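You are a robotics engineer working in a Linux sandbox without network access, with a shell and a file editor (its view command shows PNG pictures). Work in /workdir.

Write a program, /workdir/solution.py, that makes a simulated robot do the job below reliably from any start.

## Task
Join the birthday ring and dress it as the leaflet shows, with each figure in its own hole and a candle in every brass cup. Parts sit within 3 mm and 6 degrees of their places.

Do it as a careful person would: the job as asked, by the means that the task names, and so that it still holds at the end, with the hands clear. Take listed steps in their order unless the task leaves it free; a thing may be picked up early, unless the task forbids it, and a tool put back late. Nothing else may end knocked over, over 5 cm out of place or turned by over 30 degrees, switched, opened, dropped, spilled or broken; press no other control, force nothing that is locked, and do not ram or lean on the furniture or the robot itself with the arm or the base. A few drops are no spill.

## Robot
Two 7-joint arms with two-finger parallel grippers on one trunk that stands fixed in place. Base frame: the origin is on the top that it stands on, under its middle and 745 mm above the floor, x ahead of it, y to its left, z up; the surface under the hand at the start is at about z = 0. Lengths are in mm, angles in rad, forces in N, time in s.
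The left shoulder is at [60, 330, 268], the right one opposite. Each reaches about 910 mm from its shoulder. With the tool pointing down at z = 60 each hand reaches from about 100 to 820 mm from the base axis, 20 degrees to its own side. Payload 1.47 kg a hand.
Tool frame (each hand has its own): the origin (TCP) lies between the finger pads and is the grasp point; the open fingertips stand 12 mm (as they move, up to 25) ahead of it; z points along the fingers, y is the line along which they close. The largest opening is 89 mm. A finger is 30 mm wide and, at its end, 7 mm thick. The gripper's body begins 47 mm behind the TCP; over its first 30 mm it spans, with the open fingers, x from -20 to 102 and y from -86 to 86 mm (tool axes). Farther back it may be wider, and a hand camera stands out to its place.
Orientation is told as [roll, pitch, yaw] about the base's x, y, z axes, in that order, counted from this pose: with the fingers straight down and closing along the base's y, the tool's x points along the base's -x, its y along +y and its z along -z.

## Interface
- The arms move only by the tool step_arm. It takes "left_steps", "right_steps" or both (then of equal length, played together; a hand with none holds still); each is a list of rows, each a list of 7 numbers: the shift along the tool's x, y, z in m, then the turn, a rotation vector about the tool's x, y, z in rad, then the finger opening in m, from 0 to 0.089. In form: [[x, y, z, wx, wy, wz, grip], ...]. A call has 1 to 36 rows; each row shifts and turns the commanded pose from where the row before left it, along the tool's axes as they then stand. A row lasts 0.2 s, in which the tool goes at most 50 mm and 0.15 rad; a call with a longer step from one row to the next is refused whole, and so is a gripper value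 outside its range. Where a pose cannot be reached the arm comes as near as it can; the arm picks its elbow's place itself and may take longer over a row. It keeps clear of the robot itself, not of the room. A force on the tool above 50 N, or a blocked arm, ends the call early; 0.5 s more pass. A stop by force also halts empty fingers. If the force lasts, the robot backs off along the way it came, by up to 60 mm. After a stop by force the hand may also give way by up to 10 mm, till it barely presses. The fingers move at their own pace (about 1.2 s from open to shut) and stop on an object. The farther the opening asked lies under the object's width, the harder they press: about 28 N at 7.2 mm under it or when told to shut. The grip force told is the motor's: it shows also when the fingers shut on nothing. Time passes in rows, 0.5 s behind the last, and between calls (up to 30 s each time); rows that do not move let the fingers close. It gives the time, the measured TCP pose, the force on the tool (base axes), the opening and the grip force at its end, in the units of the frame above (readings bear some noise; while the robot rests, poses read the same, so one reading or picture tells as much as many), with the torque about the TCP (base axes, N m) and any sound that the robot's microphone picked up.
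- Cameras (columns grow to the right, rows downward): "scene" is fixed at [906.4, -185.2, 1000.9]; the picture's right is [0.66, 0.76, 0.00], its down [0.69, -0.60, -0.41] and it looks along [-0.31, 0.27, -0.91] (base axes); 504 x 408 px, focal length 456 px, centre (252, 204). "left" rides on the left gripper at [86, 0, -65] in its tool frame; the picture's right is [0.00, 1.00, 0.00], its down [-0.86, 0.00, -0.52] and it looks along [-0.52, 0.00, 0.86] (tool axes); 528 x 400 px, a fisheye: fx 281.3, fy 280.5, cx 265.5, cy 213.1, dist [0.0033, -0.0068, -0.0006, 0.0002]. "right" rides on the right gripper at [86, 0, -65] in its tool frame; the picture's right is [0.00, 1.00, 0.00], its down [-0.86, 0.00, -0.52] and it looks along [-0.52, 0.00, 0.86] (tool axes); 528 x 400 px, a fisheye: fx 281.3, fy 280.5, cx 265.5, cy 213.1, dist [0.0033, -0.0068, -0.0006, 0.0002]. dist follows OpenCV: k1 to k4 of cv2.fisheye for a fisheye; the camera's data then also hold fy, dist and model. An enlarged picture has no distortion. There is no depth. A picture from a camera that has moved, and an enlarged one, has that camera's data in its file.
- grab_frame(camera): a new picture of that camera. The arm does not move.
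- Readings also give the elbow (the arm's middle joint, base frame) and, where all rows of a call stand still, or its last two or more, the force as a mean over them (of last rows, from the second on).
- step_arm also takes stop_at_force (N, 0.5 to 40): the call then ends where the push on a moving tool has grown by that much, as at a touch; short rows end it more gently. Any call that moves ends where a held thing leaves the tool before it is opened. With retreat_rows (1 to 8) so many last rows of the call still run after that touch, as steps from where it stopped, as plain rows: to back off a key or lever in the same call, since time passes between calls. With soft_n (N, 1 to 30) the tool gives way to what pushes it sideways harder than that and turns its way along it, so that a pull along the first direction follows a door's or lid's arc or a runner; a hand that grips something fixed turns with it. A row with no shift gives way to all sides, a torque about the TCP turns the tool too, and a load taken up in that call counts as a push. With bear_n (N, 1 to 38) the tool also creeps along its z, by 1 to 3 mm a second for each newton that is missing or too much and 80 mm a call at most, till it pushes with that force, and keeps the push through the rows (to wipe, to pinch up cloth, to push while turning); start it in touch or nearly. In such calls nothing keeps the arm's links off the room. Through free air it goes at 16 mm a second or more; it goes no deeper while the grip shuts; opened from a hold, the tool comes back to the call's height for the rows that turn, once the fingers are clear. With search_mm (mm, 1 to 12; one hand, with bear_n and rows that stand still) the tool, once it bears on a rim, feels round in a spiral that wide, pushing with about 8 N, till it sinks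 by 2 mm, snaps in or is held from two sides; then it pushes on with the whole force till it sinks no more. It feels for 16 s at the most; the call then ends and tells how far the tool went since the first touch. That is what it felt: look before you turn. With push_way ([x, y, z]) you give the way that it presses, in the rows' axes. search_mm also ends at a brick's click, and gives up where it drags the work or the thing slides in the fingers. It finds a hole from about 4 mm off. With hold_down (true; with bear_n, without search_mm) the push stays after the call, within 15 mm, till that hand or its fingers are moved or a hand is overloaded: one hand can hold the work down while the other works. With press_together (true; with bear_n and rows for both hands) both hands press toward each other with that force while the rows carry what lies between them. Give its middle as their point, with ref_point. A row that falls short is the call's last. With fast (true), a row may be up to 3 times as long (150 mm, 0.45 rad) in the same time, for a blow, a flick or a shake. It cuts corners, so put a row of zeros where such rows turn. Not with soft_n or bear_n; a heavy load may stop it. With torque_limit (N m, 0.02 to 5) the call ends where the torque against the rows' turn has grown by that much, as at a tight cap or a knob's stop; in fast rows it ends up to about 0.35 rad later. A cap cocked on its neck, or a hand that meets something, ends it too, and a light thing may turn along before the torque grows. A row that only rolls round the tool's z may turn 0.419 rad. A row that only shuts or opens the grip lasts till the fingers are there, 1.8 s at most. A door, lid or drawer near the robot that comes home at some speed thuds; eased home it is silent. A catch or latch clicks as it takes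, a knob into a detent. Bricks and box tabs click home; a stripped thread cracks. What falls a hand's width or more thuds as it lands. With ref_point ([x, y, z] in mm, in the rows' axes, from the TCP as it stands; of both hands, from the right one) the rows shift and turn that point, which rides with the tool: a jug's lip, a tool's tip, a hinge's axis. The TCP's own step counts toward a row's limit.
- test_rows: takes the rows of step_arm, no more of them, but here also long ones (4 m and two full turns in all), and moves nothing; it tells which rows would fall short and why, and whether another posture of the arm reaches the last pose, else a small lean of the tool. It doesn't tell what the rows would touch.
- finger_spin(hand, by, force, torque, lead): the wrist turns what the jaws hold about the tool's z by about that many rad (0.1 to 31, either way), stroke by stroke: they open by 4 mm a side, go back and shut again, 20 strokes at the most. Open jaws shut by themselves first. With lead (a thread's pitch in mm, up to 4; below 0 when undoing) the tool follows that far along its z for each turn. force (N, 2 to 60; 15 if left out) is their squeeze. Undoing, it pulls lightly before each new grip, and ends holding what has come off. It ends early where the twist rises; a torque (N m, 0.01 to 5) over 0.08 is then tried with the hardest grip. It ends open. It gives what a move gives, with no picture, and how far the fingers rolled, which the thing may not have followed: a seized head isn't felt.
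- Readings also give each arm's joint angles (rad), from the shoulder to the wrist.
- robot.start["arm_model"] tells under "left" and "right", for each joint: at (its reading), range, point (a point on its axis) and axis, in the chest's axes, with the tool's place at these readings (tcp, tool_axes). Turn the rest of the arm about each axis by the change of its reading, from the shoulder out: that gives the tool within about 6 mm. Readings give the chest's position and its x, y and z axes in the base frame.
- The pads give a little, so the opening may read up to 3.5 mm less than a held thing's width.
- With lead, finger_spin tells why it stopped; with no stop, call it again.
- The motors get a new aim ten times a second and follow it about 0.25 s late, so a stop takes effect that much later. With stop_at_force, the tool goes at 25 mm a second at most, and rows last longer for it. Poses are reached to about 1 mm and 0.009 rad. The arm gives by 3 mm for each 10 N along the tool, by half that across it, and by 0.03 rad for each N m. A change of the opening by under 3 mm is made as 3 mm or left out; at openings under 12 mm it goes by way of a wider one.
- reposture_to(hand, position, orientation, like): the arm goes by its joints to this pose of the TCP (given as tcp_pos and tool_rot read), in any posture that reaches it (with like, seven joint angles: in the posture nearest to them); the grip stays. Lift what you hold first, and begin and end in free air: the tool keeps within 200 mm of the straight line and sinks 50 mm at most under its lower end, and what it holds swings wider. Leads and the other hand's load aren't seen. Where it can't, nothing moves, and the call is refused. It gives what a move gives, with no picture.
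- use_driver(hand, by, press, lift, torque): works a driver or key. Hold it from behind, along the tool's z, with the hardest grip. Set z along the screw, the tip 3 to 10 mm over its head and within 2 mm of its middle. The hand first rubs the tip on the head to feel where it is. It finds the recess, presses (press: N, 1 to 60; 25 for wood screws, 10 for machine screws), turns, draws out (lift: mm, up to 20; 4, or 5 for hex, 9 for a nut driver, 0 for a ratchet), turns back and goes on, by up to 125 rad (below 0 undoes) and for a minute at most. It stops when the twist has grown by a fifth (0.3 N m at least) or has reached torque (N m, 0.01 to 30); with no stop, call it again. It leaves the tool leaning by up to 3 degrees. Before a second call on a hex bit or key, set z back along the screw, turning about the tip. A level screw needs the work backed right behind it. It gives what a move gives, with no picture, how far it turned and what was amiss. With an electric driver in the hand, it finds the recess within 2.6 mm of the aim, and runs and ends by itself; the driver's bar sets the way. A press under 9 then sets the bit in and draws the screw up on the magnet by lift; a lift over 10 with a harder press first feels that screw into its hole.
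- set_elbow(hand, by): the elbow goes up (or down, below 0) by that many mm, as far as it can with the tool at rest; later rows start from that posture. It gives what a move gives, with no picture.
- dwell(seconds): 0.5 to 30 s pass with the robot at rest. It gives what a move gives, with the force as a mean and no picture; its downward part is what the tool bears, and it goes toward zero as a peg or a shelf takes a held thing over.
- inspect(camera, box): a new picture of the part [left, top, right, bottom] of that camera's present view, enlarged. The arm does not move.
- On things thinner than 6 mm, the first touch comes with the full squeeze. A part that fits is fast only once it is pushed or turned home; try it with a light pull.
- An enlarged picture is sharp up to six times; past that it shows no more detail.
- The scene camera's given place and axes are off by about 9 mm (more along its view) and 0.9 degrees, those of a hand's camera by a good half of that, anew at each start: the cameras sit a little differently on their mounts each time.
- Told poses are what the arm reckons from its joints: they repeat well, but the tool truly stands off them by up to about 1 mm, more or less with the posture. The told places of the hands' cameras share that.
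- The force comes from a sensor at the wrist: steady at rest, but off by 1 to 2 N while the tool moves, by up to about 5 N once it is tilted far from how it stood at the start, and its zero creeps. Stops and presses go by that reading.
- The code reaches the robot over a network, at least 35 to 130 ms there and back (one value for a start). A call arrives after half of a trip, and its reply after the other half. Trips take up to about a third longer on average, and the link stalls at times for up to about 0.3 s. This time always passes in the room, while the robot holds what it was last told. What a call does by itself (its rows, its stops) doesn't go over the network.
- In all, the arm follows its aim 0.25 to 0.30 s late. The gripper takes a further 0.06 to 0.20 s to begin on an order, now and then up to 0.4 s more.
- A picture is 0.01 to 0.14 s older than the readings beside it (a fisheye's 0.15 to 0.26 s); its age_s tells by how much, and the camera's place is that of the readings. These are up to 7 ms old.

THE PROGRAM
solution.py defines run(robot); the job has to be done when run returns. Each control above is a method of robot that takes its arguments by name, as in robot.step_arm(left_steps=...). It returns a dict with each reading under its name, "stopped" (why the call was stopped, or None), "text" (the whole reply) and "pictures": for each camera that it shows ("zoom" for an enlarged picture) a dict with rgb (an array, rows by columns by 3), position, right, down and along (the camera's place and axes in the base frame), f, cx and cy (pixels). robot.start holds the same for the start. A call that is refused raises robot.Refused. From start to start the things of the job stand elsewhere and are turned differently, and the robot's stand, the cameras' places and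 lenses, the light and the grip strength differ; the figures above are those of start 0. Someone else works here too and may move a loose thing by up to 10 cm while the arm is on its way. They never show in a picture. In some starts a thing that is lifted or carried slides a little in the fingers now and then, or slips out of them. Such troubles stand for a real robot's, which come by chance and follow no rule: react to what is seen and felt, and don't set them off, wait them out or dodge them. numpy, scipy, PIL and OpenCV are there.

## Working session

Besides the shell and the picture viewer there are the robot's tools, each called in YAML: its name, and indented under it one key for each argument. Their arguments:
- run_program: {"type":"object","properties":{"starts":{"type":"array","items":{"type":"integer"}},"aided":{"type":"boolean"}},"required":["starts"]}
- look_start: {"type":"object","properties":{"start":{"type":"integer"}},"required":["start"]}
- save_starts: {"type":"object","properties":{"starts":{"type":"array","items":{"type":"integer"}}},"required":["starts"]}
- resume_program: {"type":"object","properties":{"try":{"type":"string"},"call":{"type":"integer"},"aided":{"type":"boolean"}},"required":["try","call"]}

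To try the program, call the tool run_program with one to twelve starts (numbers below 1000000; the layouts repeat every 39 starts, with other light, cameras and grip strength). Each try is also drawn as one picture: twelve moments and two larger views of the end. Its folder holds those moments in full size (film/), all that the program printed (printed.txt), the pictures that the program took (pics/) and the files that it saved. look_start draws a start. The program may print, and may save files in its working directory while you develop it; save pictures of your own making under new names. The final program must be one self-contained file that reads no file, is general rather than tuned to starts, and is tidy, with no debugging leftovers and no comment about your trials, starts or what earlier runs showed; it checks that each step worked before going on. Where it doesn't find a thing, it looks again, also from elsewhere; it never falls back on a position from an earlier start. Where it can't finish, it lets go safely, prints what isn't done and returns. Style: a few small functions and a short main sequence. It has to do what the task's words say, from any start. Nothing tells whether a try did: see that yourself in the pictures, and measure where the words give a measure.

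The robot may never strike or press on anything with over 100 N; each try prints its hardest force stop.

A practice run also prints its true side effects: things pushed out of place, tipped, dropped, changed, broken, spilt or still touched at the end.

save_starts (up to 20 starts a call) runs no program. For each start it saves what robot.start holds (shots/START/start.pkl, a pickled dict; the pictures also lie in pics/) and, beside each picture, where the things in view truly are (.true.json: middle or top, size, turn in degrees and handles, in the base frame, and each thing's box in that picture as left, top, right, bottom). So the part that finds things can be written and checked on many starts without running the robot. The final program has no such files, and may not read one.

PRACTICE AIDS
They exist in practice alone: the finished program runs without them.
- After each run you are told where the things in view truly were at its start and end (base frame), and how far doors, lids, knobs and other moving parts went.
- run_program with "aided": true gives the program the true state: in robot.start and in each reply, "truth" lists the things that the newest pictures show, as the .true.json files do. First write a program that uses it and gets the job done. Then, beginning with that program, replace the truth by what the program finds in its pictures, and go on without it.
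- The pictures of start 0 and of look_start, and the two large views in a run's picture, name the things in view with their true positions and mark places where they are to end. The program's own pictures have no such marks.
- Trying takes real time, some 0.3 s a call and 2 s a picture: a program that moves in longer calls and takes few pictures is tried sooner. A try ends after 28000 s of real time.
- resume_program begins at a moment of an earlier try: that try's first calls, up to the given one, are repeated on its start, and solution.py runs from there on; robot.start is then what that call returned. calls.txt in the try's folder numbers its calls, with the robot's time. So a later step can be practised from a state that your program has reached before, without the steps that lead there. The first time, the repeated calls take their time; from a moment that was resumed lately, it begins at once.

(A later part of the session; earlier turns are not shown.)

run_program:
  starts: [461,462,463,464,465,466,467,468,469,470,471,511]
  aided: false

```text
start 461: the program ran to its end; ended at 1771 s after 775 calls; force stops 0; side effects: none; picture: runs/045_start461/film.png
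truly, at the start (base frame, mm): yellow ring quarter middle [449.0, -295.0, 19.0], turned 21.0 degrees; red ring quarter middle [673.0, -294.0, 19.0], turned -38.0 degrees; blue ring quarter middle [633.0, -54.0, 19.0], turned -150.0 degrees; brass candle cup middle [655.0, 209.0, 23.0], turned -104.0 degrees; brass candle cup middle [461.0, 156.0, 23.0], turned 90.0 degrees; brass candle cup middle [539.0, 309.0, 23.0], turned 102.0 degrees; brass candle cup middle [447.0, 311.0, 23.0], turned -64.0 degrees; birthday candle middle [420.0, 94.0, 49.0], turned 90.0 degrees; birthday candle middle [420.0, 148.0, 49.0], turned 90.0 degrees; birthday candle middle [420.0, 202.0, 49.0], turned 90.0 degrees; birthday candle middle [420.0, 256.0, 49.0], turned 90.0 degrees; turned toadstool figure middle [554.0, 233.0, 38.0], turned -22.0 degrees; turned fir figure middle [333.0, -202.0, 26.0], turned 110.0 degrees; turned acorn figure middle [648.0, 289.0, 39.0], turned 6.0 degrees; turned gnome figure middle [544.0, 148.0, 45.0], turned 62.0 degrees; green ring quarter middle [425.0, -50.0, 19.0], turned 90.0 degrees
truly, at the end (base frame, mm): yellow ring quarter middle [493.0, -125.0, 19.0], turned 179.0 degrees; red ring quarter middle [564.0, -55.0, 19.0], turned -91.0 degrees; blue ring quarter middle [494.0, 16.0, 19.0], turned -1.0 degrees; brass candle cup middle [462.0, -127.0, 31.0], turned -173.0 degrees; brass candle cup middle [421.0, -23.0, 31.0], turned 76.0 degrees; brass candle cup middle [566.0, -85.0, 31.0], turned 52.0 degrees; brass candle cup middle [525.0, 18.0, 31.0], turned -113.0 degrees; birthday candle middle [421.0, -23.0, 71.0], turned 91.0 degrees; birthday candle middle [462.0, -127.0, 71.0], turned 40.0 degrees; birthday candle middle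 [566.0, -86.0, 71.0], turned 44.0 degrees; birthday candle middle [525.0, 18.0, 71.0], turned 57.0 degrees; turned toadstool figure middle [421.0, -83.0, 46.0], turned -75.0 degrees; turned fir figure middle [523.0, -128.0, 52.0], turned 51.0 degrees; turned acorn figure middle [568.0, -26.0, 47.0], turned -44.0 degrees; turned gnome figure middle [464.0, 19.0, 53.0], turned 37.0 degrees

start 462: the program ran to its end; ended at 1773 s after 779 calls; force stops 0; side effects: none; picture: runs/045_start462/film.png
truly, at the start (base frame, mm): yellow ring quarter middle [621.0, -311.0, 19.0], turned 86.0 degrees; red ring quarter middle [706.0, 14.0, 19.0], turned 159.0 degrees; blue ring quarter middle [517.0, -176.0, 19.0], turned 68.0 degrees; brass candle cup middle [721.0, -137.0, 23.0], turned -115.0 degrees; brass candle cup middle [478.0, 348.0, 23.0], turned -59.0 degrees; brass candle cup middle [701.0, 341.0, 23.0], turned 3.0 degrees; brass candle cup middle [585.0, 380.0, 14.0], turned 117.0 degrees; birthday candle middle [470.0, 144.0, 49.0], turned 90.0 degrees; birthday candle middle [470.0, 198.0, 49.0], turned 90.0 degrees; birthday candle middle [470.0, 252.0, 49.0], turned 90.0 degrees; birthday candle middle [470.0, 306.0, 49.0], turned 90.0 degrees; turned toadstool figure middle [560.0, 252.0, 40.0], turned 90.0 degrees; turned fir figure middle [351.0, 358.0, 14.0], turned -87.0 degrees; turned acorn figure middle [690.0, 273.0, 39.0], turned -76.0 degrees; turned gnome figure middle [607.0, 287.0, 45.0], turned -5.0 degrees; birthday ring leaflet middle [292.0, 23.0, 133.0], turned 89.0 degrees
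truly, at the end (base frame, mm): yellow ring quarter middle [544.0, -71.0, 19.0], turned 179.0 degrees; red ring quarter middle [615.0, -1.0, 19.0], turned -90.0 degrees; blue ring quarter middle [545.0, 69.0, 19.0], turned -1.0 degrees; brass candle cup middle [471.0, 30.0, 31.0], turned -86.0 degrees; brass candle cup middle [514.0, -73.0, 31.0], turned -90.0 degrees; brass candle cup middle [618.0, -32.0, 31.0], turned -53.0 degrees; brass candle cup middle [575.0, 71.0, 31.0], turned 61.0 degrees; birthday candle middle [471.0, 31.0, 71.0], turned 88.0 degrees; birthday candle middle [514.0, -73.0, 71.0], turned 54.0 degrees; birthday candle middle [618.0, -32.0, 71.0], turned 39.0 degrees; birthday candle middle [575.0, 71.0, 71.0], turned 59.0 degrees; turned toadstool figure middle [471.0, -30.0, 46.0], turned 52.0 degrees; turned fir figure middle [574.0, -73.0, 52.0], turned -8.0 degrees; turned acorn figure middle [618.0, 28.0, 47.0], turned -110.0 degrees; turned gnome figure middle [515.0, 73.0, 53.0], turned -49.0 degrees

start 463: the program ran to its end; ended at 1993 s after 850 calls; force stops 0; side effects: none; picture: runs/045_start463/film.png
truly, at the start (base frame, mm): yellow ring quarter middle [469.0, -265.0, 19.0], turned 90.0 degrees; red ring quarter middle [589.0, -39.0, 19.0], turned 115.0 degrees; blue ring quarter middle [318.0, -333.0, 19.0], turned -30.0 degrees; brass candle cup middle [442.0, 7.0, 23.0], turned 116.0 degrees; brass candle cup middle [581.0, 230.0, 23.0], turned -132.0 degrees; brass candle cup middle [598.0, 164.0, 23.0], turned 111.0 degrees; brass candle cup middle [542.0, 290.0, 23.0], turned -85.0 degrees; birthday candle middle [370.0, 94.0, 49.0], turned 90.0 degrees; birthday candle middle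 [370.0, 148.0, 49.0], turned 90.0 degrees; birthday candle middle [370.0, 202.0, 49.0], turned 90.0 degrees; birthday candle middle [370.0, 256.0, 49.0], turned 90.0 degrees; turned toadstool figure middle [550.0, 350.0, 29.0], turned -169.0 degrees; turned fir figure middle [403.0, -159.0, 44.0], turned -25.0 degrees; turned acorn figure middle [603.0, 317.0, 39.0], turned 11.0 degrees; turned gnome figure middle [405.0, 331.0, 36.0], turned 9.0 degrees; green ring quarter middle [375.0, -50.0, 19.0], turned 90.0 degrees
truly, at the end (base frame, mm): yellow ring quarter middle [447.0, -118.0, 19.0], turned -179.0 degrees; red ring quarter middle [515.0, -45.0, 19.0], turned -88.0 degrees; blue ring quarter middle [443.0, 23.0, 19.0], turned 1.0 degrees; brass candle cup middle [371.0, -18.0, 31.0], turned -141.0 degrees; brass candle cup middle [519.0, -75.0, 31.0], turned 173.0 degrees; brass candle cup middle [417.0, -121.0, 31.0], turned 49.0 degrees; brass candle cup middle [474.0, 27.0, 31.0], turned -126.0 degrees; birthday candle middle [370.0, -18.0, 71.0], turned 70.0 degrees; birthday candle middle [417.0, -121.0, 71.0], turned 73.0 degrees; birthday candle middle [519.0, -75.0, 71.0], turned 45.0 degrees; birthday candle middle [474.0, 27.0, 71.0], turned 125.0 degrees; turned toadstool figure middle [373.0, -79.0, 46.0], turned 117.0 degrees; turned fir figure middle [477.0, -120.0, 52.0], turned -12.0 degrees; turned acorn figure middle [517.0, -15.0, 47.0], turned -46.0 degrees; turned gnome figure middle [413.0, 25.0, 53.0], turned -15.0 degrees
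Setback: the left hand did not get there: it fell short.

start 464: the program ran to its end; ended at 1633 s after 716 calls; force stops 0; side effects: none; picture: runs/045_start464/film.png
truly, at the start (base frame, mm): yellow ring quarter middle [656.0, -42.0, 19.0], turned -13.0 degrees; red ring quarter middle [556.0, -325.0, 19.0], turned -113.0 degrees; blue ring quarter middle [424.0, -265.0, 19.0], turned 90.0 degrees; brass candle cup middle [663.0, 198.0, 23.0], turned -113.0 degrees; brass candle cup middle [600.0, 148.0, 25.0], turned 90.0 degrees; brass candle cup middle [537.0, 335.0, 14.0], turned -25.0 degrees; brass candle cup middle [478.0, 314.0, 23.0], turned 74.0 degrees; birthday candle middle [420.0, 94.0, 49.0], turned 90.0 degrees; birthday candle middle [420.0, 148.0, 49.0], turned 90.0 degrees; birthday candle middle [420.0, 202.0, 49.0], turned 90.0 degrees; birthday candle middle [420.0, 256.0, 49.0], turned 90.0 degrees; turned toadstool figure middle [644.0, 291.0, 38.0], turned -164.0 degrees; turned fir figure middle [653.0, -145.0, 44.0], turned -42.0 degrees; turned acorn figure middle [465.0, 174.0, 39.0], turned -52.0 degrees; turned gnome figure middle [573.0, 199.0, 29.0], turned -57.0 degrees; green ring quarter middle [425.0, -50.0, 19.0], turned 90.0 degrees
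truly, at the end (base frame, mm): yellow ring quarter middle [494.0, -121.0, 19.0], turned 179.0 degrees; red ring quarter middle [565.0, -51.0, 19.0], turned -90.0 degrees; blue ring quarter middle [495.0, 20.0, 19.0], turned -1.0 degrees; brass candle cup middle [464.0, -124.0, 31.0], turned -178.0 degrees; brass candle cup middle [422.0, -19.0, 31.0], turned 37.0 degrees; brass candle cup middle [526.0, 22.0, 31.0], turned -67.0 degrees; brass candle cup middle [568.0, -82.0, 31.0], turned 58.0 degrees; birthday candle middle [423.0, -20.0, 71.0], turned 68.0 degrees; birthday candle middle [464.0, -124.0, 71.0], turned 40.0 degrees; birthday candle middle [568.0, -82.0, 71.0], turned 47.0 degrees; birthday candle middle [526.0, 22.0, 71.0], turned 56.0 degrees; turned toadstool figure middle [422.0, -80.0, 46.0], turned 121.0 degrees; turned fir figure middle [524.0, -124.0, 52.0], turned -49.0 degrees; turned acorn figure middle [568.0, -21.0, 47.0], turned -80.0 degrees; turned gnome figure middle [466.0, 23.0, 53.0], turned -73.0 degrees

start 465: the program ran to its end; ended at 2256 s after 900 calls; force stops 0; side effects: none; picture: runs/045_start465/film.png
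truly, at the start (base frame, mm): yellow ring quarter middle [519.0, -315.0, 19.0], turned 90.0 degrees; red ring quarter middle [638.0, -287.0, 19.0], turned 113.0 degrees; blue ring quarter middle [428.0, -354.0, 19.0], turned -93.0 degrees; brass candle cup middle [672.0, 35.0, 23.0], turned -134.0 degrees; brass candle cup middle [480.0, 165.0, 23.0], turned 4.0 degrees; brass candle cup middle [544.0, 285.0, 14.0], turned -69.0 degrees; brass candle cup middle [648.0, 197.0, 23.0], turned 101.0 degrees; birthday candle middle [420.0, 44.0, 49.0], turned 90.0 degrees; birthday candle middle [420.0, 98.0, 49.0], turned 90.0 degrees; birthday candle middle [420.0, 152.0, 49.0], turned 90.0 degrees; birthday candle middle [420.0, 206.0, 49.0], turned 90.0 degrees; turned toadstool figure middle [557.0, 228.0, 38.0], turned 42.0 degrees; turned fir figure middle [373.0, 238.0, 44.0], turned -176.0 degrees; turned acorn figure middle [623.0, 268.0, 39.0], turned 39.0 degrees; turned gnome figure middle [464.0, 279.0, 36.0], turned -170.0 degrees; birthday ring leaflet middle [235.0, -141.0, 133.0], turned 87.0 degrees
truly, at the end (base frame, mm): yellow ring quarter middle [494.0, -170.0, 19.0], turned 180.0 degrees; red ring quarter middle [564.0, -99.0, 19.0], turned -90.0 degrees; blue ring quarter middle [494.0, -28.0, 19.0], turned 0.0 degrees; brass candle cup middle [464.0, -172.0, 31.0], turned -168.0 degrees; brass candle cup middle [421.0, -69.0, 31.0], turned -27.0 degrees; brass candle cup middle [524.0, -26.0, 31.0], turned -105.0 degrees; brass candle cup middle [567.0, -130.0, 31.0], turned 50.0 degrees; birthday candle middle [421.0, -69.0, 71.0], turned 76.0 degrees; birthday candle middle [464.0, -172.0, 71.0], turned 39.0 degrees; birthday candle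 middle [567.0, -130.0, 71.0], turned 41.0 degrees; birthday candle middle [525.0, -26.0, 71.0], turned 48.0 degrees; turned toadstool figure middle [421.0, -129.0, 46.0], turned -46.0 degrees; turned fir figure middle [524.0, -172.0, 52.0], turned 112.0 degrees; turned acorn figure middle [567.0, -69.0, 47.0], turned -38.0 degrees; turned gnome figure middle [464.0, -25.0, 53.0], turned 165.0 degrees
Setback: the toadstool has slipped.
Setback: the acorn has slipped.

start 466: the program ran to its end; ended at 1746 s after 758 calls; force stops 0; side effects: none; picture: runs/045_start466/film.png
truly, at the start (base frame, mm): yellow ring quarter middle [519.0, -265.0, 19.0], turned 90.0 degrees; red ring quarter middle [639.0, -297.0, 19.0], turned 153.0 degrees; blue ring quarter middle [430.0, -307.0, 19.0], turned -76.0 degrees; brass candle cup middle [485.0, -48.0, 23.0], turned 103.0 degrees; brass candle cup middle [561.0, 151.0, 23.0], turned 176.0 degrees; brass candle cup middle [434.0, 334.0, 13.0], turned -52.0 degrees; brass candle cup middle [651.0, 269.0, 23.0], turned 12.0 degrees; birthday candle middle [420.0, 94.0, 49.0], turned 90.0 degrees; birthday candle middle [420.0, 148.0, 49.0], turned 90.0 degrees; birthday candle middle [420.0, 202.0, 49.0], turned 90.0 degrees; birthday candle middle [420.0, 256.0, 49.0], turned 90.0 degrees; turned toadstool figure middle [552.0, 203.0, 38.0], turned -73.0 degrees; turned fir figure middle [581.0, 27.0, 44.0], turned -128.0 degrees; turned acorn figure middle [520.0, 353.0, 30.0], turned 84.0 degrees; turned gnome figure middle [462.0, 160.0, 45.0], turned 23.0 degrees; birthday ring leaflet middle [244.0, -38.0, 133.0], turned 88.0 degrees
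truly, at the end (base frame, mm): yellow ring quarter middle [496.0, -120.0, 19.0], turned 180.0 degrees; red ring quarter middle [566.0, -49.0, 19.0], turned -90.0 degrees; blue ring quarter middle [496.0, 22.0, 19.0], turned -1.0 degrees; brass candle cup middle [423.0, -19.0, 31.0], turned 109.0 degrees; brass candle cup middle [465.0, -122.0, 31.0], turned 128.0 degrees; brass candle cup middle [526.0, 24.0, 31.0], turned -104.0 degrees; brass candle cup middle [569.0, -80.0, 31.0], turned -47.0 degrees; birthday candle middle [423.0, -19.0, 71.0], turned 71.0 degrees; birthday candle middle [465.0, -122.0, 71.0], turned 43.0 degrees; birthday candle middle [569.0, -80.0, 71.0], turned 35.0 degrees; birthday candle middle [527.0, 24.0, 71.0], turned 50.0 degrees; turned toadstool figure middle [423.0, -79.0, 46.0], turned -127.0 degrees; turned fir figure middle [526.0, -122.0, 52.0], turned -130.0 degrees; turned acorn figure middle [569.0, -19.0, 47.0], turned 41.0 degrees; turned gnome figure middle [466.0, 25.0, 53.0], turned -1.0 degrees

start 467: the program ran to its end; ended at 2143 s after 890 calls; force stops 0; side effects: none; picture: runs/045_start467/film.png
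truly, at the start (base frame, mm): yellow ring quarter middle [604.0, -308.0, 19.0], turned -112.0 degrees; red ring quarter middle [634.0, -108.0, 18.0], turned -109.0 degrees; blue ring quarter middle [386.0, -267.0, 19.0], turned 14.0 degrees; brass candle cup middle [488.0, 52.0, 23.0], turned 153.0 degrees; brass candle cup middle [550.0, 198.0, 25.0], turned 90.0 degrees; brass candle cup middle [414.0, 302.0, 23.0], turned -104.0 degrees; brass candle cup middle [524.0, 254.0, 24.0], turned 154.0 degrees; birthday candle middle [370.0, 144.0, 49.0], turned 90.0 degrees; birthday candle middle [370.0, 198.0, 49.0], turned 90.0 degrees; birthday candle middle [370.0, 252.0, 49.0], turned 90.0 degrees; birthday candle middle [370.0, 306.0, 49.0], turned 90.0 degrees; turned toadstool figure middle [460.0, 252.0, 40.0], turned 90.0 degrees; turned fir figure middle [614.0, 256.0, 44.0], turned -135.0 degrees; turned acorn figure middle [545.0, 361.0, 39.0], turned 126.0 degrees; turned gnome figure middle [473.0, 430.0, 12.0], turned 88.0 degrees; green ring quarter middle [375.0, 0.0, 19.0], turned 90.0 degrees
truly, at the end (base frame, mm): yellow ring quarter middle [446.0, -71.0, 19.0], turned 180.0 degrees; red ring quarter middle [516.0, -1.0, 19.0], turned -91.0 degrees; blue ring quarter middle [447.0, 70.0, 19.0], turned -1.0 degrees; brass candle cup middle [373.0, 31.0, 31.0], turned 173.0 degrees; brass candle cup middle [415.0, -73.0, 31.0], turned 38.0 degrees; brass candle cup middle [477.0, 72.0, 31.0], turned -113.0 degrees; brass candle cup middle [519.0, -31.0, 31.0], turned 130.0 degrees; birthday candle middle [373.0, 31.0, 71.0], turned 83.0 degrees; birthday candle middle [415.0, -73.0, 71.0], turned 82.0 degrees; birthday candle middle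 [519.0, -31.0, 71.0], turned 140.0 degrees; birthday candle middle [477.0, 72.0, 71.0], turned 109.0 degrees; turned toadstool figure middle [373.0, -30.0, 46.0], turned 70.0 degrees; turned fir figure middle [476.0, -74.0, 52.0], turned 171.0 degrees; turned acorn figure middle [519.0, 30.0, 47.0], turned 82.0 degrees; turned gnome figure middle [417.0, 74.0, 53.0], turned -84.0 degrees
Setback: the cup is not where it was.
Setback: the left arm is blocked.
Setback: the left arm is blocked.

start 468: the program ran to its end; ended at 1750 s after 738 calls; force stops 0; side effects: none; picture: runs/045_start468/film.png
truly, at the start (base frame, mm): yellow ring quarter middle [519.0, -265.0, 19.0], turned 90.0 degrees; red ring quarter middle [637.0, -156.0, 19.0], turned -149.0 degrees; blue ring quarter middle [424.0, -265.0, 19.0], turned 90.0 degrees; brass candle cup middle [666.0, 254.0, 23.0], turned 33.0 degrees; brass candle cup middle [448.0, 301.0, 23.0], turned 177.0 degrees; brass candle cup middle [477.0, 195.0, 23.0], turned 135.0 degrees; brass candle cup middle [512.0, 309.0, 23.0], turned -33.0 degrees; birthday candle middle [420.0, 94.0, 49.0], turned 90.0 degrees; birthday candle middle [420.0, 148.0, 49.0], turned 90.0 degrees; birthday candle middle [420.0, 202.0, 49.0], turned 90.0 degrees; birthday candle middle [420.0, 256.0, 49.0], turned 90.0 degrees; turned toadstool figure middle [560.0, 200.0, 31.0], turned -143.0 degrees; turned fir figure middle [519.0, 32.0, 44.0], turned 47.0 degrees; turned acorn figure middle [598.0, 345.0, 30.0], turned -127.0 degrees; turned gnome figure middle [646.0, 157.0, 45.0], turned -55.0 degrees; birthday ring leaflet middle [228.0, -48.0, 133.0], turned 97.0 degrees
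truly, at the end (base frame, mm): yellow ring quarter middle [495.0, -119.0, 19.0], turned 180.0 degrees; red ring quarter middle [566.0, -49.0, 19.0], turned -91.0 degrees; blue ring quarter middle [496.0, 22.0, 19.0], turned 0.0 degrees; brass candle cup middle [569.0, -79.0, 31.0], turned -23.0 degrees; brass candle cup middle [464.0, -121.0, 31.0], turned 142.0 degrees; brass candle cup middle [422.0, -18.0, 31.0], turned 118.0 degrees; brass candle cup middle [526.0, 25.0, 31.0], turned -55.0 degrees; birthday candle middle [422.0, -18.0, 71.0], turned 80.0 degrees; birthday candle middle [464.0, -121.0, 71.0], turned 47.0 degrees; birthday candle middle [569.0, -79.0, 71.0], turned 143.0 degrees; birthday candle middle [526.0, 25.0, 71.0], turned 58.0 degrees; turned toadstool figure middle [422.0, -79.0, 46.0], turned -75.0 degrees; turned fir figure middle [525.0, -122.0, 52.0], turned 48.0 degrees; turned acorn figure middle [569.0, -18.0, 47.0], turned 169.0 degrees; turned gnome figure middle [466.0, 25.0, 53.0], turned -86.0 degrees

start 469: the program ran to its end; ended at 1888 s after 794 calls; force stops 0; side effects: none; picture: runs/045_start469/film.png
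truly, at the start (base frame, mm): yellow ring quarter middle [469.0, -215.0, 19.0], turned 90.0 degrees; red ring quarter middle [600.0, -296.0, 19.0], turned 125.0 degrees; blue ring quarter middle [374.0, -215.0, 19.0], turned 90.0 degrees; brass candle cup middle [626.0, -170.0, 23.0], turned 0.0 degrees; brass candle cup middle [508.0, 249.0, 23.0], turned 101.0 degrees; brass candle cup middle [511.0, 382.0, 14.0], turned 93.0 degrees; brass candle cup middle [409.0, 395.0, 13.0], turned 38.0 degrees; birthday candle middle [370.0, 144.0, 49.0], turned 90.0 degrees; birthday candle middle [370.0, 198.0, 49.0], turned 90.0 degrees; birthday candle middle [370.0, 252.0, 49.0], turned 90.0 degrees; birthday candle middle [370.0, 306.0, 49.0], turned 90.0 degrees; turned toadstool figure middle [460.0, 252.0, 40.0], turned 90.0 degrees; turned fir figure middle [627.0, 70.0, 44.0], turned -101.0 degrees; turned acorn figure middle [427.0, 314.0, 39.0], turned 157.0 degrees; turned gnome figure middle [487.0, 330.0, 45.0], turned 100.0 degrees; green ring quarter middle [375.0, 0.0, 19.0], turned 90.0 degrees
truly, at the end (base frame, mm): yellow ring quarter middle [444.0, -70.0, 19.0], turned 179.0 degrees; red ring quarter middle [515.0, -1.0, 19.0], turned -91.0 degrees; blue ring quarter middle [445.0, 70.0, 19.0], turned -1.0 degrees; brass candle cup middle [413.0, -72.0, 31.0], turned 14.0 degrees; brass candle cup middle [373.0, 31.0, 31.0], turned 68.0 degrees; brass candle cup middle [518.0, -31.0, 31.0], turned 19.0 degrees; brass candle cup middle [476.0, 72.0, 31.0], turned 81.0 degrees; birthday candle middle [373.0, 30.0, 71.0], turned 82.0 degrees; birthday candle middle [413.0, -72.0, 71.0], turned 48.0 degrees; birthday candle middle [518.0, -31.0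, 71.0], turned 141.0 degrees; birthday candle middle [475.0, 72.0, 71.0], turned 104.0 degrees; turned toadstool figure middle [371.0, -29.0, 46.0], turned 65.0 degrees; turned fir figure middle [474.0, -74.0, 52.0], turned -137.0 degrees; turned acorn figure middle [519.0, 28.0, 47.0], turned 131.0 degrees; turned gnome figure middle [416.0, 73.0, 53.0], turned 73.0 degrees
Setback: the yellow quarter is not where it was.

start 470: the program ran to its end; ended at 2193 s after 939 calls; force stops 0; side effects: none; picture: runs/045_start470/film.png
truly, at the start (base frame, mm): yellow ring quarter middle [519.0, -215.0, 19.0], turned 90.0 degrees; red ring quarter middle [693.0, -235.0, 17.0], turned 83.0 degrees; blue ring quarter middle [424.0, -215.0, 19.0], turned 90.0 degrees; brass candle cup middle [486.0, -111.0, 23.0], turned 83.0 degrees; brass candle cup middle [459.0, 207.0, 23.0], turned -124.0 degrees; brass candle cup middle [643.0, 366.0, 23.0], turned 91.0 degrees; brass candle cup middle [503.0, 382.0, 14.0], turned 0.0 degrees; birthday candle middle [420.0, 144.0, 49.0], turned 90.0 degrees; birthday candle middle [420.0, 198.0, 49.0], turned 90.0 degrees; birthday candle middle [420.0, 252.0, 49.0], turned 90.0 degrees; birthday candle middle [420.0, 306.0, 49.0], turned 90.0 degrees; turned toadstool figure middle [627.0, 261.0, 38.0], turned -72.0 degrees; turned fir figure middle [361.0, 239.0, 35.0], turned -96.0 degrees; turned acorn figure middle [467.0, 333.0, 39.0], turned -174.0 degrees; turned gnome figure middle [589.0, 360.0, 45.0], turned 20.0 degrees; birthday ring leaflet middle [229.0, -2.0, 133.0], turned 91.0 degrees
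truly, at the end (base frame, mm): yellow ring quarter middle [495.0, -69.0, 19.0], turned 180.0 degrees; red ring quarter middle [565.0, 1.0, 19.0], turned -90.0 degrees; blue ring quarter middle [495.0, 71.0, 19.0], turned 0.0 degrees; brass candle cup middle [464.0, -72.0, 31.0], turned 96.0 degrees; brass candle cup middle [422.0, 31.0, 31.0], turned -143.0 degrees; brass candle cup middle [568.0, -29.0, 31.0], turned 52.0 degrees; brass candle cup middle [525.0, 73.0, 31.0], turned -38.0 degrees; birthday candle middle [422.0, 31.0, 71.0], turned 91.0 degrees; birthday candle middle [465.0, -72.0, 71.0], turned 68.0 degrees; birthday candle middle [568.0, -29.0, 71.0], turned 61.0 degrees; birthday candle middle [525.0, 73.0, 71.0], turned 52.0 degrees; turned toadstool figure middle [421.0, -29.0, 46.0], turned -148.0 degrees; turned fir figure middle [525.0, -71.0, 52.0], turned -154.0 degrees; turned acorn figure middle [568.0, 31.0, 47.0], turned 138.0 degrees; turned gnome figure middle [465.0, 73.0, 53.0], turned 49.0 degrees
Setback: the cup has slipped.
Setback: the gnome has slipped.

start 471: the program ran to its end; ended at 2059 s after 859 calls; force stops 0; side effects: none; picture: runs/045_start471/film.png
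truly, at the start (base frame, mm): yellow ring quarter middle [579.0, -245.0, 19.0], turned -68.0 degrees; red ring quarter middle [661.0, -81.0, 19.0], turned -51.0 degrees; blue ring quarter middle [424.0, -215.0, 19.0], turned 90.0 degrees; brass candle cup middle [688.0, 205.0, 14.0], turned -90.0 degrees; brass candle cup middle [571.0, 215.0, 24.0], turned 4.0 degrees; brass candle cup middle [517.0, 383.0, 14.0], turned -86.0 degrees; brass candle cup middle [584.0, 352.0, 23.0], turned -31.0 degrees; birthday candle middle [420.0, 144.0, 49.0], turned 90.0 degrees; birthday candle middle [420.0, 198.0, 49.0], turned 90.0 degrees; birthday candle middle [420.0, 252.0, 49.0], turned 90.0 degrees; birthday candle middle [420.0, 306.0, 49.0], turned 90.0 degrees; turned toadstool figure middle [636.0, 325.0, 38.0], turned 87.0 degrees; turned fir figure middle [544.0, 128.0, 44.0], turned -175.0 degrees; turned acorn figure middle [480.0, 313.0, 39.0], turned 73.0 degrees; turned gnome figure middle [453.0, 232.0, 45.0], turned 102.0 degrees; birthday ring leaflet middle [245.0, -12.0, 133.0], turned 92.0 degrees
truly, at the end (base frame, mm): yellow ring quarter middle [495.0, -71.0, 19.0], turned -180.0 degrees; red ring quarter middle [565.0, -1.0, 19.0], turned -90.0 degrees; blue ring quarter middle [494.0, 70.0, 19.0], turned 0.0 degrees; brass candle cup middle [465.0, -74.0, 31.0], turned -149.0 degrees; brass candle cup middle [422.0, 29.0, 31.0], turned -41.0 degrees; brass candle cup middle [525.0, 73.0, 31.0], turned -135.0 degrees; brass candle cup middle [568.0, -31.0, 31.0], turned -158.0 degrees; birthday candle middle [421.0, 29.0, 71.0], turned 91.0 degrees; birthday candle middle [465.0, -75.0, 71.0], turned 87.0 degrees; birthday candle middle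 [568.0, -31.0, 71.0], turned 96.0 degrees; birthday candle middle [525.0, 73.0, 71.0], turned 85.0 degrees; turned toadstool figure middle [422.0, -31.0, 46.0], turned 8.0 degrees; turned fir figure middle [526.0, -74.0, 52.0], turned 159.0 degrees; turned acorn figure middle [567.0, 29.0, 47.0], turned 31.0 degrees; turned gnome figure middle [464.0, 72.0, 53.0], turned 98.0 degrees
Setback: the red quarter has slipped.
Setback: the cup has slipped.

start 511: the program ran to its end; ended at 2411 s after 977 calls; force stops 0; side effects: none; picture: runs/045_start511/film.png
truly, at the start (base frame, mm): yellow ring quarter middle [618.0, -384.0, 19.0], turned 105.0 degrees; red ring quarter middle [734.0, -362.0, 18.0], turned -92.0 degrees; blue ring quarter middle [474.0, -365.0, 19.0], turned 90.0 degrees; brass candle cup middle [676.0, -60.0, 23.0], turned 7.0 degrees; brass candle cup middle [625.0, 116.0, 24.0], turned 1.0 degrees; brass candle cup middle [560.0, 243.0, 14.0], turned -40.0 degrees; brass candle cup middle [702.0, 57.0, 23.0], turned -105.0 degrees; birthday candle middle [470.0, -6.0, 49.0], turned 90.0 degrees; birthday candle middle [470.0, 48.0, 49.0], turned 90.0 degrees; birthday candle middle [470.0, 102.0, 49.0], turned 90.0 degrees; birthday candle middle [470.0, 156.0, 49.0], turned 90.0 degrees; turned toadstool figure middle [560.0, 102.0, 40.0], turned 90.0 degrees; turned fir figure middle [489.0, -256.0, 44.0], turned 156.0 degrees; turned acorn figure middle [497.0, 209.0, 39.0], turned -178.0 degrees; turned gnome figure middle [733.0, 167.0, 17.0], turned -123.0 degrees; birthday ring leaflet middle [287.0, -168.0, 133.0], turned 87.0 degrees
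truly, at the end (base frame, mm): yellow ring quarter middle [545.0, -221.0, 19.0], turned 180.0 degrees; red ring quarter middle [615.0, -151.0, 19.0], turned -90.0 degrees; blue ring quarter middle [545.0, -80.0, 19.0], turned 0.0 degrees; brass candle cup middle [472.0, -120.0, 31.0], turned 8.0 degrees; brass candle cup middle [618.0, -181.0, 31.0], turned -53.0 degrees; brass candle cup middle [576.0, -78.0, 31.0], turned -78.0 degrees; brass candle cup middle [514.0, -223.0, 31.0], turned -150.0 degrees; birthday candle middle [472.0, -119.0, 71.0], turned 72.0 degrees; birthday candle middle [515.0, -222.0, 71.0], turned 60.0 degrees; birthday candle middle [618.0, -180.0, 71.0], turned 39.0 degrees; birthday candle middle [576.0, -78.0, 71.0], turned 45.0 degrees; turned toadstool figure middle [472.0, -180.0, 46.0], turned 53.0 degrees; turned fir figure middle [575.0, -223.0, 52.0], turned 130.0 degrees; turned acorn figure middle [618.0, -121.0, 47.0], turned 136.0 degrees; turned gnome figure middle [515.0, -77.0, 53.0], turned -146.0 degrees
Setback: there is no way to take the red quarter.
```

```bash
cd /workdir && cmp solution.py tmp/final_043.py && echo same && ls runs | tail -15 && cat runs/045_start467/printed.txt && grep -n -i -B4 -A4 "block" runs/045_start467/calls.txt | cut -c1-260 | head -80
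```

```text
same
044_start458
044_start459
044_start460
045_start461
045_start462
045_start463
045_start464
045_start465
045_start466
045_start467
045_start468
045_start469
045_start470
045_start471
045_start511
Setback: the cup is not where it was.
Setback: the left arm is blocked.
Setback: the left arm is blocked.
```

```bash
cd /workdir && cat e77.py | head -80; cat e72.py; ls runs/045_start467 | head -20
```

```text
"""distance of each part from its place, in the frame of the best-fitting ideal ring"""
import numpy as np
# yellow, red, blue (x, y, yaw); cups; candles; toadstool, fir, acorn, gnome
E={449:"547 -220 -179 615 -149 -89 544 -79 0|517 -223 575 -77 472 -120 618 -179|472 -121 517 -223 618 -179 575 -77|473 -181 577 -222 618 -119 514 -77",
450:"445 -70 180 515 0 -90 445 70 0|372 30 414 -73 518 -30 476 72|372 30 414 -73 518 -30 476 72|371 -30 475 -73 518 30 415 73",
451:"544 -120 179 615 -50 -90 545 21 -1|575 24 618 -81 514 -123 471 -19|471 -19 514 -124 618 -80 575 24|470 -79 575 -123 618 -20 515 25",
452:"546 -170 -180 616 -98 -89 545 -29 1|516 -173 473 -70 576 -26 619 -129|473 -70 516 -173 620 -129 576 -26|474 -130 577 -173 619 -68 515 -26",
453:"495 -220 180 566 -150 -91 495 -79 0|421 -119 464 -223 526 -76 568 -181|421 -118 464 -223 568 -181 525 -76|422 -180 525 -223 569 -120 466 -75",
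454:"495 -169 180 565 -98 -90 493 -27 0|420 -68 465 -171 524 -24 567 -128|420 -68 465 -171 568 -128 523 -24|421 -128 525 -171 567 -68 464 -24",
455:"446 -120 180 516 -50 -90 445 20 0|372 -20 415 -123 518 -80 476 22|372 -20 415 -122 519 -80 476 22|373 -81 476 -123 519 -20 415 22",
456:"545 -21 180 616 50 -90 545 121 0|619 19 515 -24 575 123 473 80|473 80 515 -24 619 19 575 123|473 20 575 -24 619 80 515 123",
457:"548 -171 -180 618 -99 -90 546 -29 0|473 -70 620 -129 577 -27 517 -174|473 -70 517 -174 620 -129 577 -27|474 -130 578 -173 620 -69 517 -26",
458:"496 -220 -179 566 -147 -88 493 -78 1|421 -120 569 -177 523 -75 466 -223|421 -120 466 -224 569 -177 524 -76|422 -180 527 -222 568 -117 462 -76",
459:"496 -170 -180 566 -99 -90 496 -29 0|423 -70 569 -130 526 -27 466 -173|423 -70 466 -173 569 -130 526 -27|422 -130 527 -172 569 -70 466 -26",
460:"446 -70 -180 516 0 -90 445 70 0|373 31 476 73 416 -73 520 -30|373 30 416 -73 520 -30 477 73|373 -30 477 -72 519 31 415 73"}
pol=lambda r,a:r*np.exp(1j*np.radians(a))
for s,t in E.items():
    q,c,k,f=[np.array(p.split(),float) for p in t.split('|')];q=q.reshape(3,3);z=lambda a:a[0::2]+1j*a[1::2]
    Q=q[:,0]+1j*q[:,1];m=z(f).mean();order=lambda P:P[np.argsort((np.degrees(np.angle(P-m))-135)%360)]
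    got=np.r_[Q,order(z(c)),order(z(k)),z(f)];A=180+90*np.arange(4)
    ideal=np.r_[pol(70.4,A[1:]),pol(79,A-22.5),pol(79,A-22.5),pol(79,A+22.5)]
    r=np.exp(1j*np.angle(((got-got.mean())*(ideal-ideal.mean()).conj()).sum()));fit=(ideal-ideal.mean())*r+got.mean()
    yaw=abs((q[:,2]-np.array([180,-90,0])-np.degrees(np.angle(r))+180)%360-180).max()
    c0=got.mean()-ideal.mean()*r
    print(s,'worst mm',abs(got-fit).max().round(1),'worst deg',yaw.round(1),'| ring moved',np.round([(c0.real-45+25)%50-25,(c0.imag+25)%50-25],1),'turned',np.degrees(np.angle(r)).round(1))
import sys,glob,cv2,numpy as np,re
def sheet(run,ns,cols=5,size=250,name='tmp/a.png'):
    ims=[]
    for n in ns:
        f=glob.glob(f'runs/{run}/pics/{n:03d}_*.png')[0];im=cv2.imread(f);k=size/max(im.shape[:2]);im=cv2.resize(im,None,fx=k,fy=k,interpolation=cv2.INTER_AREA)
        c=np.zeros((size,size,3),np.uint8);c[:im.shape[0],:im.shape[1]]=im[:size,:size];cv2.putText(c,str(n),(3,14),0,.5,(255,255,255),1);ims.append(c)
    while len(ims)%cols: ims.append(ims[0]*0)
    cv2.imwrite(name,np.vstack([np.hstack(ims[i:i+cols]) for i in range(0,len(ims),cols)]))
def zooms(run): return sorted(int(re.search(r'(\d+)_zoom',f)[1]) for f in glob.glob(f'runs/{run}/pics/*_zoom.png'))
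def takes(run):
    """zoom pictures with few neighbours"""
    return zooms(run)
if __name__=='__main__': sheet(sys.argv[1],[int(a) for a in sys.argv[2:]])
calls.txt
film
film.png
pics
printed.txt
solution.py
```

```bash
cd /workdir && wc -l runs/045_start467/calls.txt && head -5 runs/045_start467/calls.txt | cut -c1-250 && grep -n "blocked" solution.py && awk '{print $2,$3}' runs/045_start467/calls.txt | sort | uniq -c | sort -rn | head -8; grep -n -i "stop" runs/045_start467/calls.txt | cut -c1-200 | head -30
```

```text
890 runs/045_start467/calls.txt
1 2.0 s reposture_to
2 4.1 s reposture_to
3 6.2 s reposture_to
4 8.2 s reposture_to
5 11.7 s step_arm
416:        if "blocked" in str(reading["stopped"]):
417:            raise Setback(f"the {self.side} arm is blocked")
      2 647.0 s
      2 2030.5 s
      2 1853.0 s
      2 16.8 s
      2 1589.2 s
      2 1090.5 s
      2 1075.0 s
      1 999.9 s
```

View /workdir/runs/045_start467/film.png

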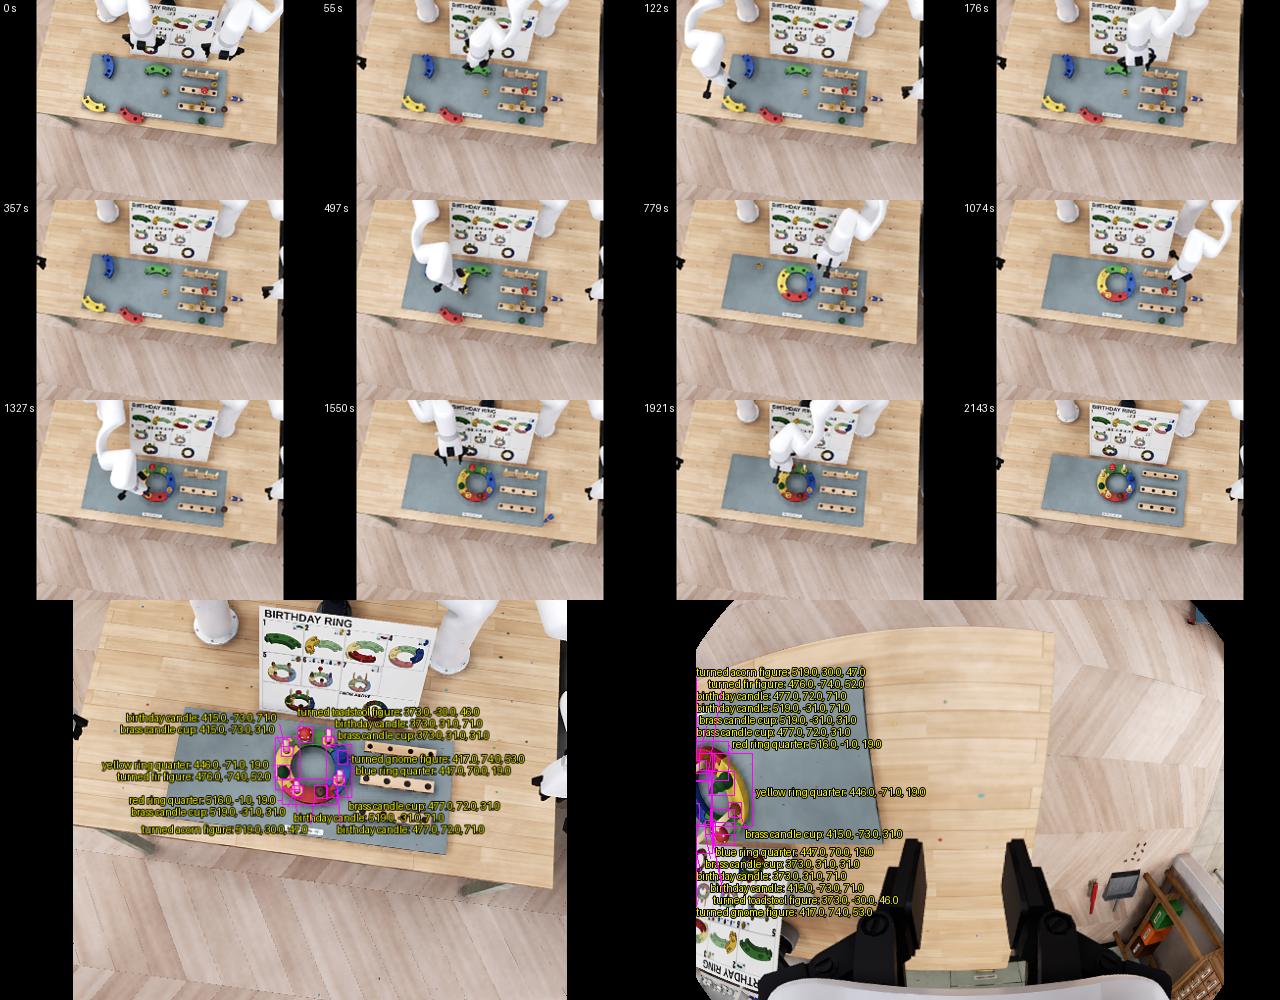

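```bash
cd /workdir && sed -n 395,560p solution.py
```

```text
        above = wrists + np.maximum(160 - goals[..., 2, 3:], 0) * UP
        inward = -np.sign(self.pivots[0, 1]) * np.array([wrists[..., 1], goals[..., 1, 3] - self.pivots[0, 1]])
        excess = [norm(above, axis=-1) - 705, 230 - norm(wrists[..., :2], axis=-1), inward.max(0) - 580]
        at_hand = norm((goals - self.pose)[..., :3, 3], axis=-1) < 50
        return np.max(excess, 0) < (10 + 15 * at_hand if self.load else 0)

    def bulk(self):
        """Points a little outside the hand and its load, in the tool frame."""
        points = [hand_points(int(max(self.read("finger_gap"), self.grip)), 10)]
        if self.load:
            held = apply(self.load.held_at, self.load.shape.corners)
            points += [held + 10 * step for step in np.r_[np.eye(3), -np.eye(3)]]
        return np.vstack(points)

    def note(self, reading):
        """Take in the reply to a move and make sure of the load; tells why the move stopped, if it did."""
        gap, self.reading = self.read("finger_gap"), reading
        dropped = "left the tool" in str(reading["stopped"]) or self.read("finger_gap") < 3
        if self.load and (dropped or self.read("finger_gap") < gap - 4):
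            part, self.load = self.load, None if dropped else self.load
            raise Setback(f"the {part} has slipped")
        if "blocked" in str(reading["stopped"]):
            raise Setback(f"the {self.side} arm is blocked")
        return reading["stopped"]

    def step(self, rows, **guard):
        return self.note(self.robot.step_arm(**{f"{self.side}_steps": rows}, **guard))

    def move(self, way, pace=40, **guard):
        """Go through the poses in straight lines, `pace` mm a row; tells why it stopped, if it did."""
        aims = []
        for here, there in zip([self.pose, *way], way):
            change = untwist(inv(here) @ there)
            count = int(max(norm(change[:3]) / pace, norm(change[3:]) / .125)) + 1
            aims += list(here @ twist(np.linspace(0, 1, count + 1)[1:, None] * change))
        for first in range(0, len(aims), 36):
            poses = np.array([self.pose, *aims[first:first + 36]])
            steps = untwist(inv(poses[:-1]) @ poses[1:]) * [.001, .001, .001, 1, 1, 1]
            stopped = self.step([[*step, self.grip / 1000] for step in steps.tolist()], **guard)
            miss = untwist(inv(self.pose) @ poses[-1])
            if stopped or norm(miss[:3]) > 6 or norm(miss[3:]) > .024:
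                return stopped or "it fell short"
        return None

    def hold_still(self):
        self.step([[0, 0, 0, 0, 0, 0, self.grip / 1000]])

    def set_grip(self, gap):
        self.grip = float(min(gap, OPEN))
        self.hold_still()

    def route(self, hover, goal, heights, margin):
        """A way up as far as needed, across, and down to `hover`, if the arm can follow one and go on to the goal."""
        start = self.pose
        paths = sweep(start, np.array([hover, hover]), np.arange(2), 96)
        links = self.links(self.follow(paths, self.joints)[1][:-1].reshape(-1, 7))
        lack = np.maximum(10 - heights.clearance(apply(paths, self.bulk()), floor=0 if self.load else TALLEST),
                          -heights.clearance(links).reshape(-1, 2))
        paths[..., 2, 3] = np.maximum(paths[..., 2, 3], (paths[..., 2, 3] + lack).max(0))
        whole = np.r_[np.linspace(start, paths[0], 5), paths[::2], np.linspace(paths[-1], goal, 8)]
        efforts, angles = self.follow(whole, self.joints)
        efforts[self.cramped(angles[-1], margin, heights, -10)] = np.inf
        if efforts.min() == np.inf:
            return None
        path = paths[:, efforts.argmin()]
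        rows = (norm(untwist(inv(path[0]) @ path[1]).reshape(2, 3), axis=1) / [40, .12]).max() * 96
        rise, *across = path[np.rint(np.linspace(0, 96, int(rows) + 2)).astype(int)]
        return [rise] * (1 + (rise[2, 3] > start[2, 3] + 5)) + across + [across[-1], hover]

    def travel(self, hover, goal, heights):
        """Go and hover over the goal. An empty hand goes by way of home if the arm would be cramped otherwise."""
        way = self.route(hover, goal, heights, margin=.12)
        if not way and not self.load:
            self.rest(heights)
        way = way or self.route(hover, goal, heights, margin=0)
        stopped = self.move(way, pace=15 if self.load else 43) if way else "there is no way"
        if stopped:
            raise Setback(f"the {self.side} hand did not get there: {stopped}")

    def rest(self, heights):
        """Go home by the joints, in short stages; rise first where a stage would pass too low."""
        for _ in range(12):
            joints = self.joints
            if norm((self.pose - self.home)[:3, 3]) < 30 and abs(HOME - joints).max() < .3:
                return
            stages = np.ceil(abs((HOME - joints) / [.8, .8, .8, .8, .8, .8, 2]).max())
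            way = np.linspace(joints, joints + (HOME - joints) / stages, 12)
            path = self.chain(way)[0]
            lack = 10 - heights.clearance(apply(path, self.bulk()), floor=TALLEST).min()
            if lack > 0:
                self.move([shift(z=lack + 15) @ self.pose])
                continue
            angles = Rotation.from_matrix((path[-1] @ DOWN)[:3, :3]).as_euler("xyz")
            try:
                self.note(self.robot.reposture_to(hand=self.side, position=path[-1, :3, 3].tolist(),
                                                  orientation=angles.tolist(), like=way[-1].tolist()))
            except self.robot.Refused:
                self.move(path)


# ------------------------------------------------------------------ pictures

# A colour is log(R / G), log(G * G / (R * B)) and log brightness, less the board's grey.
# Each paint has one or more shades, each with its mean and its spread.
SHADES = [
    ("grey", (0, 0, -.02), (.03, .03, .2)),
    ("paper", (.11, -.06, .36), (.03, .03, .16)),
    ("wood", (.33, -.04, -.4), (.07, .04, .46)),
    ("wood", (.25, -.02, .15), (.03, .03, .15)),
    ("wood", (.21, -.03, .32), (.03, .03, .15)),
    ("wax", (.26, .13, -.22), (.07, .09, .3)),
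    ("wax", (.16, .13, .2), (.03, .04, .17)),
    ("green", (-.63, 1.3, -1.44), (.1, .17, .37)),
    ("green", (-.41, 1.03, -.31), (.07, .16, .24)),
    ("blue", (-.54, -.2, -1.14), (.1, .07, .34)),
    ("blue", (-.34, -.21, -.4), (.14, .05, .31)),
    ("red", (1.42, -1.36, -1.19), (.15, .15, .53)),
    ("red", (1.05, -1.03, -.4), (.12, .12, .22)),
    ("yellow", (.29, .89, -.95), (.05, .21, .41)),
    ("yellow", (.18, .51, .19), (.04, .14, .19)),
    ("brass", (.52, .58, -1.15), (.1, .15, .34)),
    ("brass", (.33, .36, -.37), (.09, .12, .39)),
    ("brass", (.2, .38, .15), (.04, .08, .3)),
    ("brown", (.59, -.11, -1.44), (.08, .09, .28)),
    ("brown", (.38, -.18, -.82), (.06, .04, .25)),
    ("black", (.16, -.08, -1.85), (.08, .07, .33)),
]
PALETTE_LOW, PALETTE_STEP, PALETTE_SIZE = np.float32([-1.1, -2, -2.7]), np.float32([.02, .02, .12]), (160, 200, 30)


@lru_cache(None)
def palette():
    """For each paint, a table of how likely each colour is to be that paint."""
    colours, odds = PALETTE_LOW + PALETTE_STEP * np.indices(PALETTE_SIZE, np.float32).reshape(3, -1).T, {}
    for paint, mean, spread in SHADES:
        distance = (((colours - np.float32(mean)) / np.float32(spread)) ** 2).sum(1)
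        odds[paint] = odds.get(paint, 0) + (1 + distance / 8) ** -5.5 / np.float32(np.prod(spread))
    total = sum(odds.values()) + np.float32(1e-3)
    return {paint: share / total for paint, share in odds.items()}


def project(lens, camera, points):
    """Pixels of points, for a pinhole or a fisheye camera."""
    local = (points - camera[:3, 3]) @ camera[:3, :3]
    if "dist" in lens:
        off_axis = np.hypot(local[..., 0], local[..., 1]) + 1e-9
        angle = np.arctan2(off_axis, local[..., 2])
        scale = angle * (1 + angle ** 2 * np.polyval(lens["dist"][::-1], angle ** 2)) / off_axis
    else:
        scale = 1 / np.maximum(local[..., 2], 10)
    focal, centre = [lens["f"], lens.get("fy", lens["f"])], [lens["cx"] - .5, lens["cy"] - .5]
    return local[..., :2] * scale[..., None] * focal + centre


def sample(image, pixels, outside=0.):
    """The image at rows and columns of pixel places."""
    return cv2.remap(image, pixels.astype(np.float32), None, cv2.INTER_LINEAR, borderValue=[outside] * 3)


def fill(size, outlines, values, ground=0):
    """An image of the convex hulls of pixel sets, each filled with its value, the highest on top."""
    image = np.full(size, ground, np.float32)
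    for i in np.argsort(values):
        cv2.fillConvexPoly(image, cv2.convexHull(np.int32(16 * outlines[i] + .5)), float(values[i]), shift=4)
    return image
```

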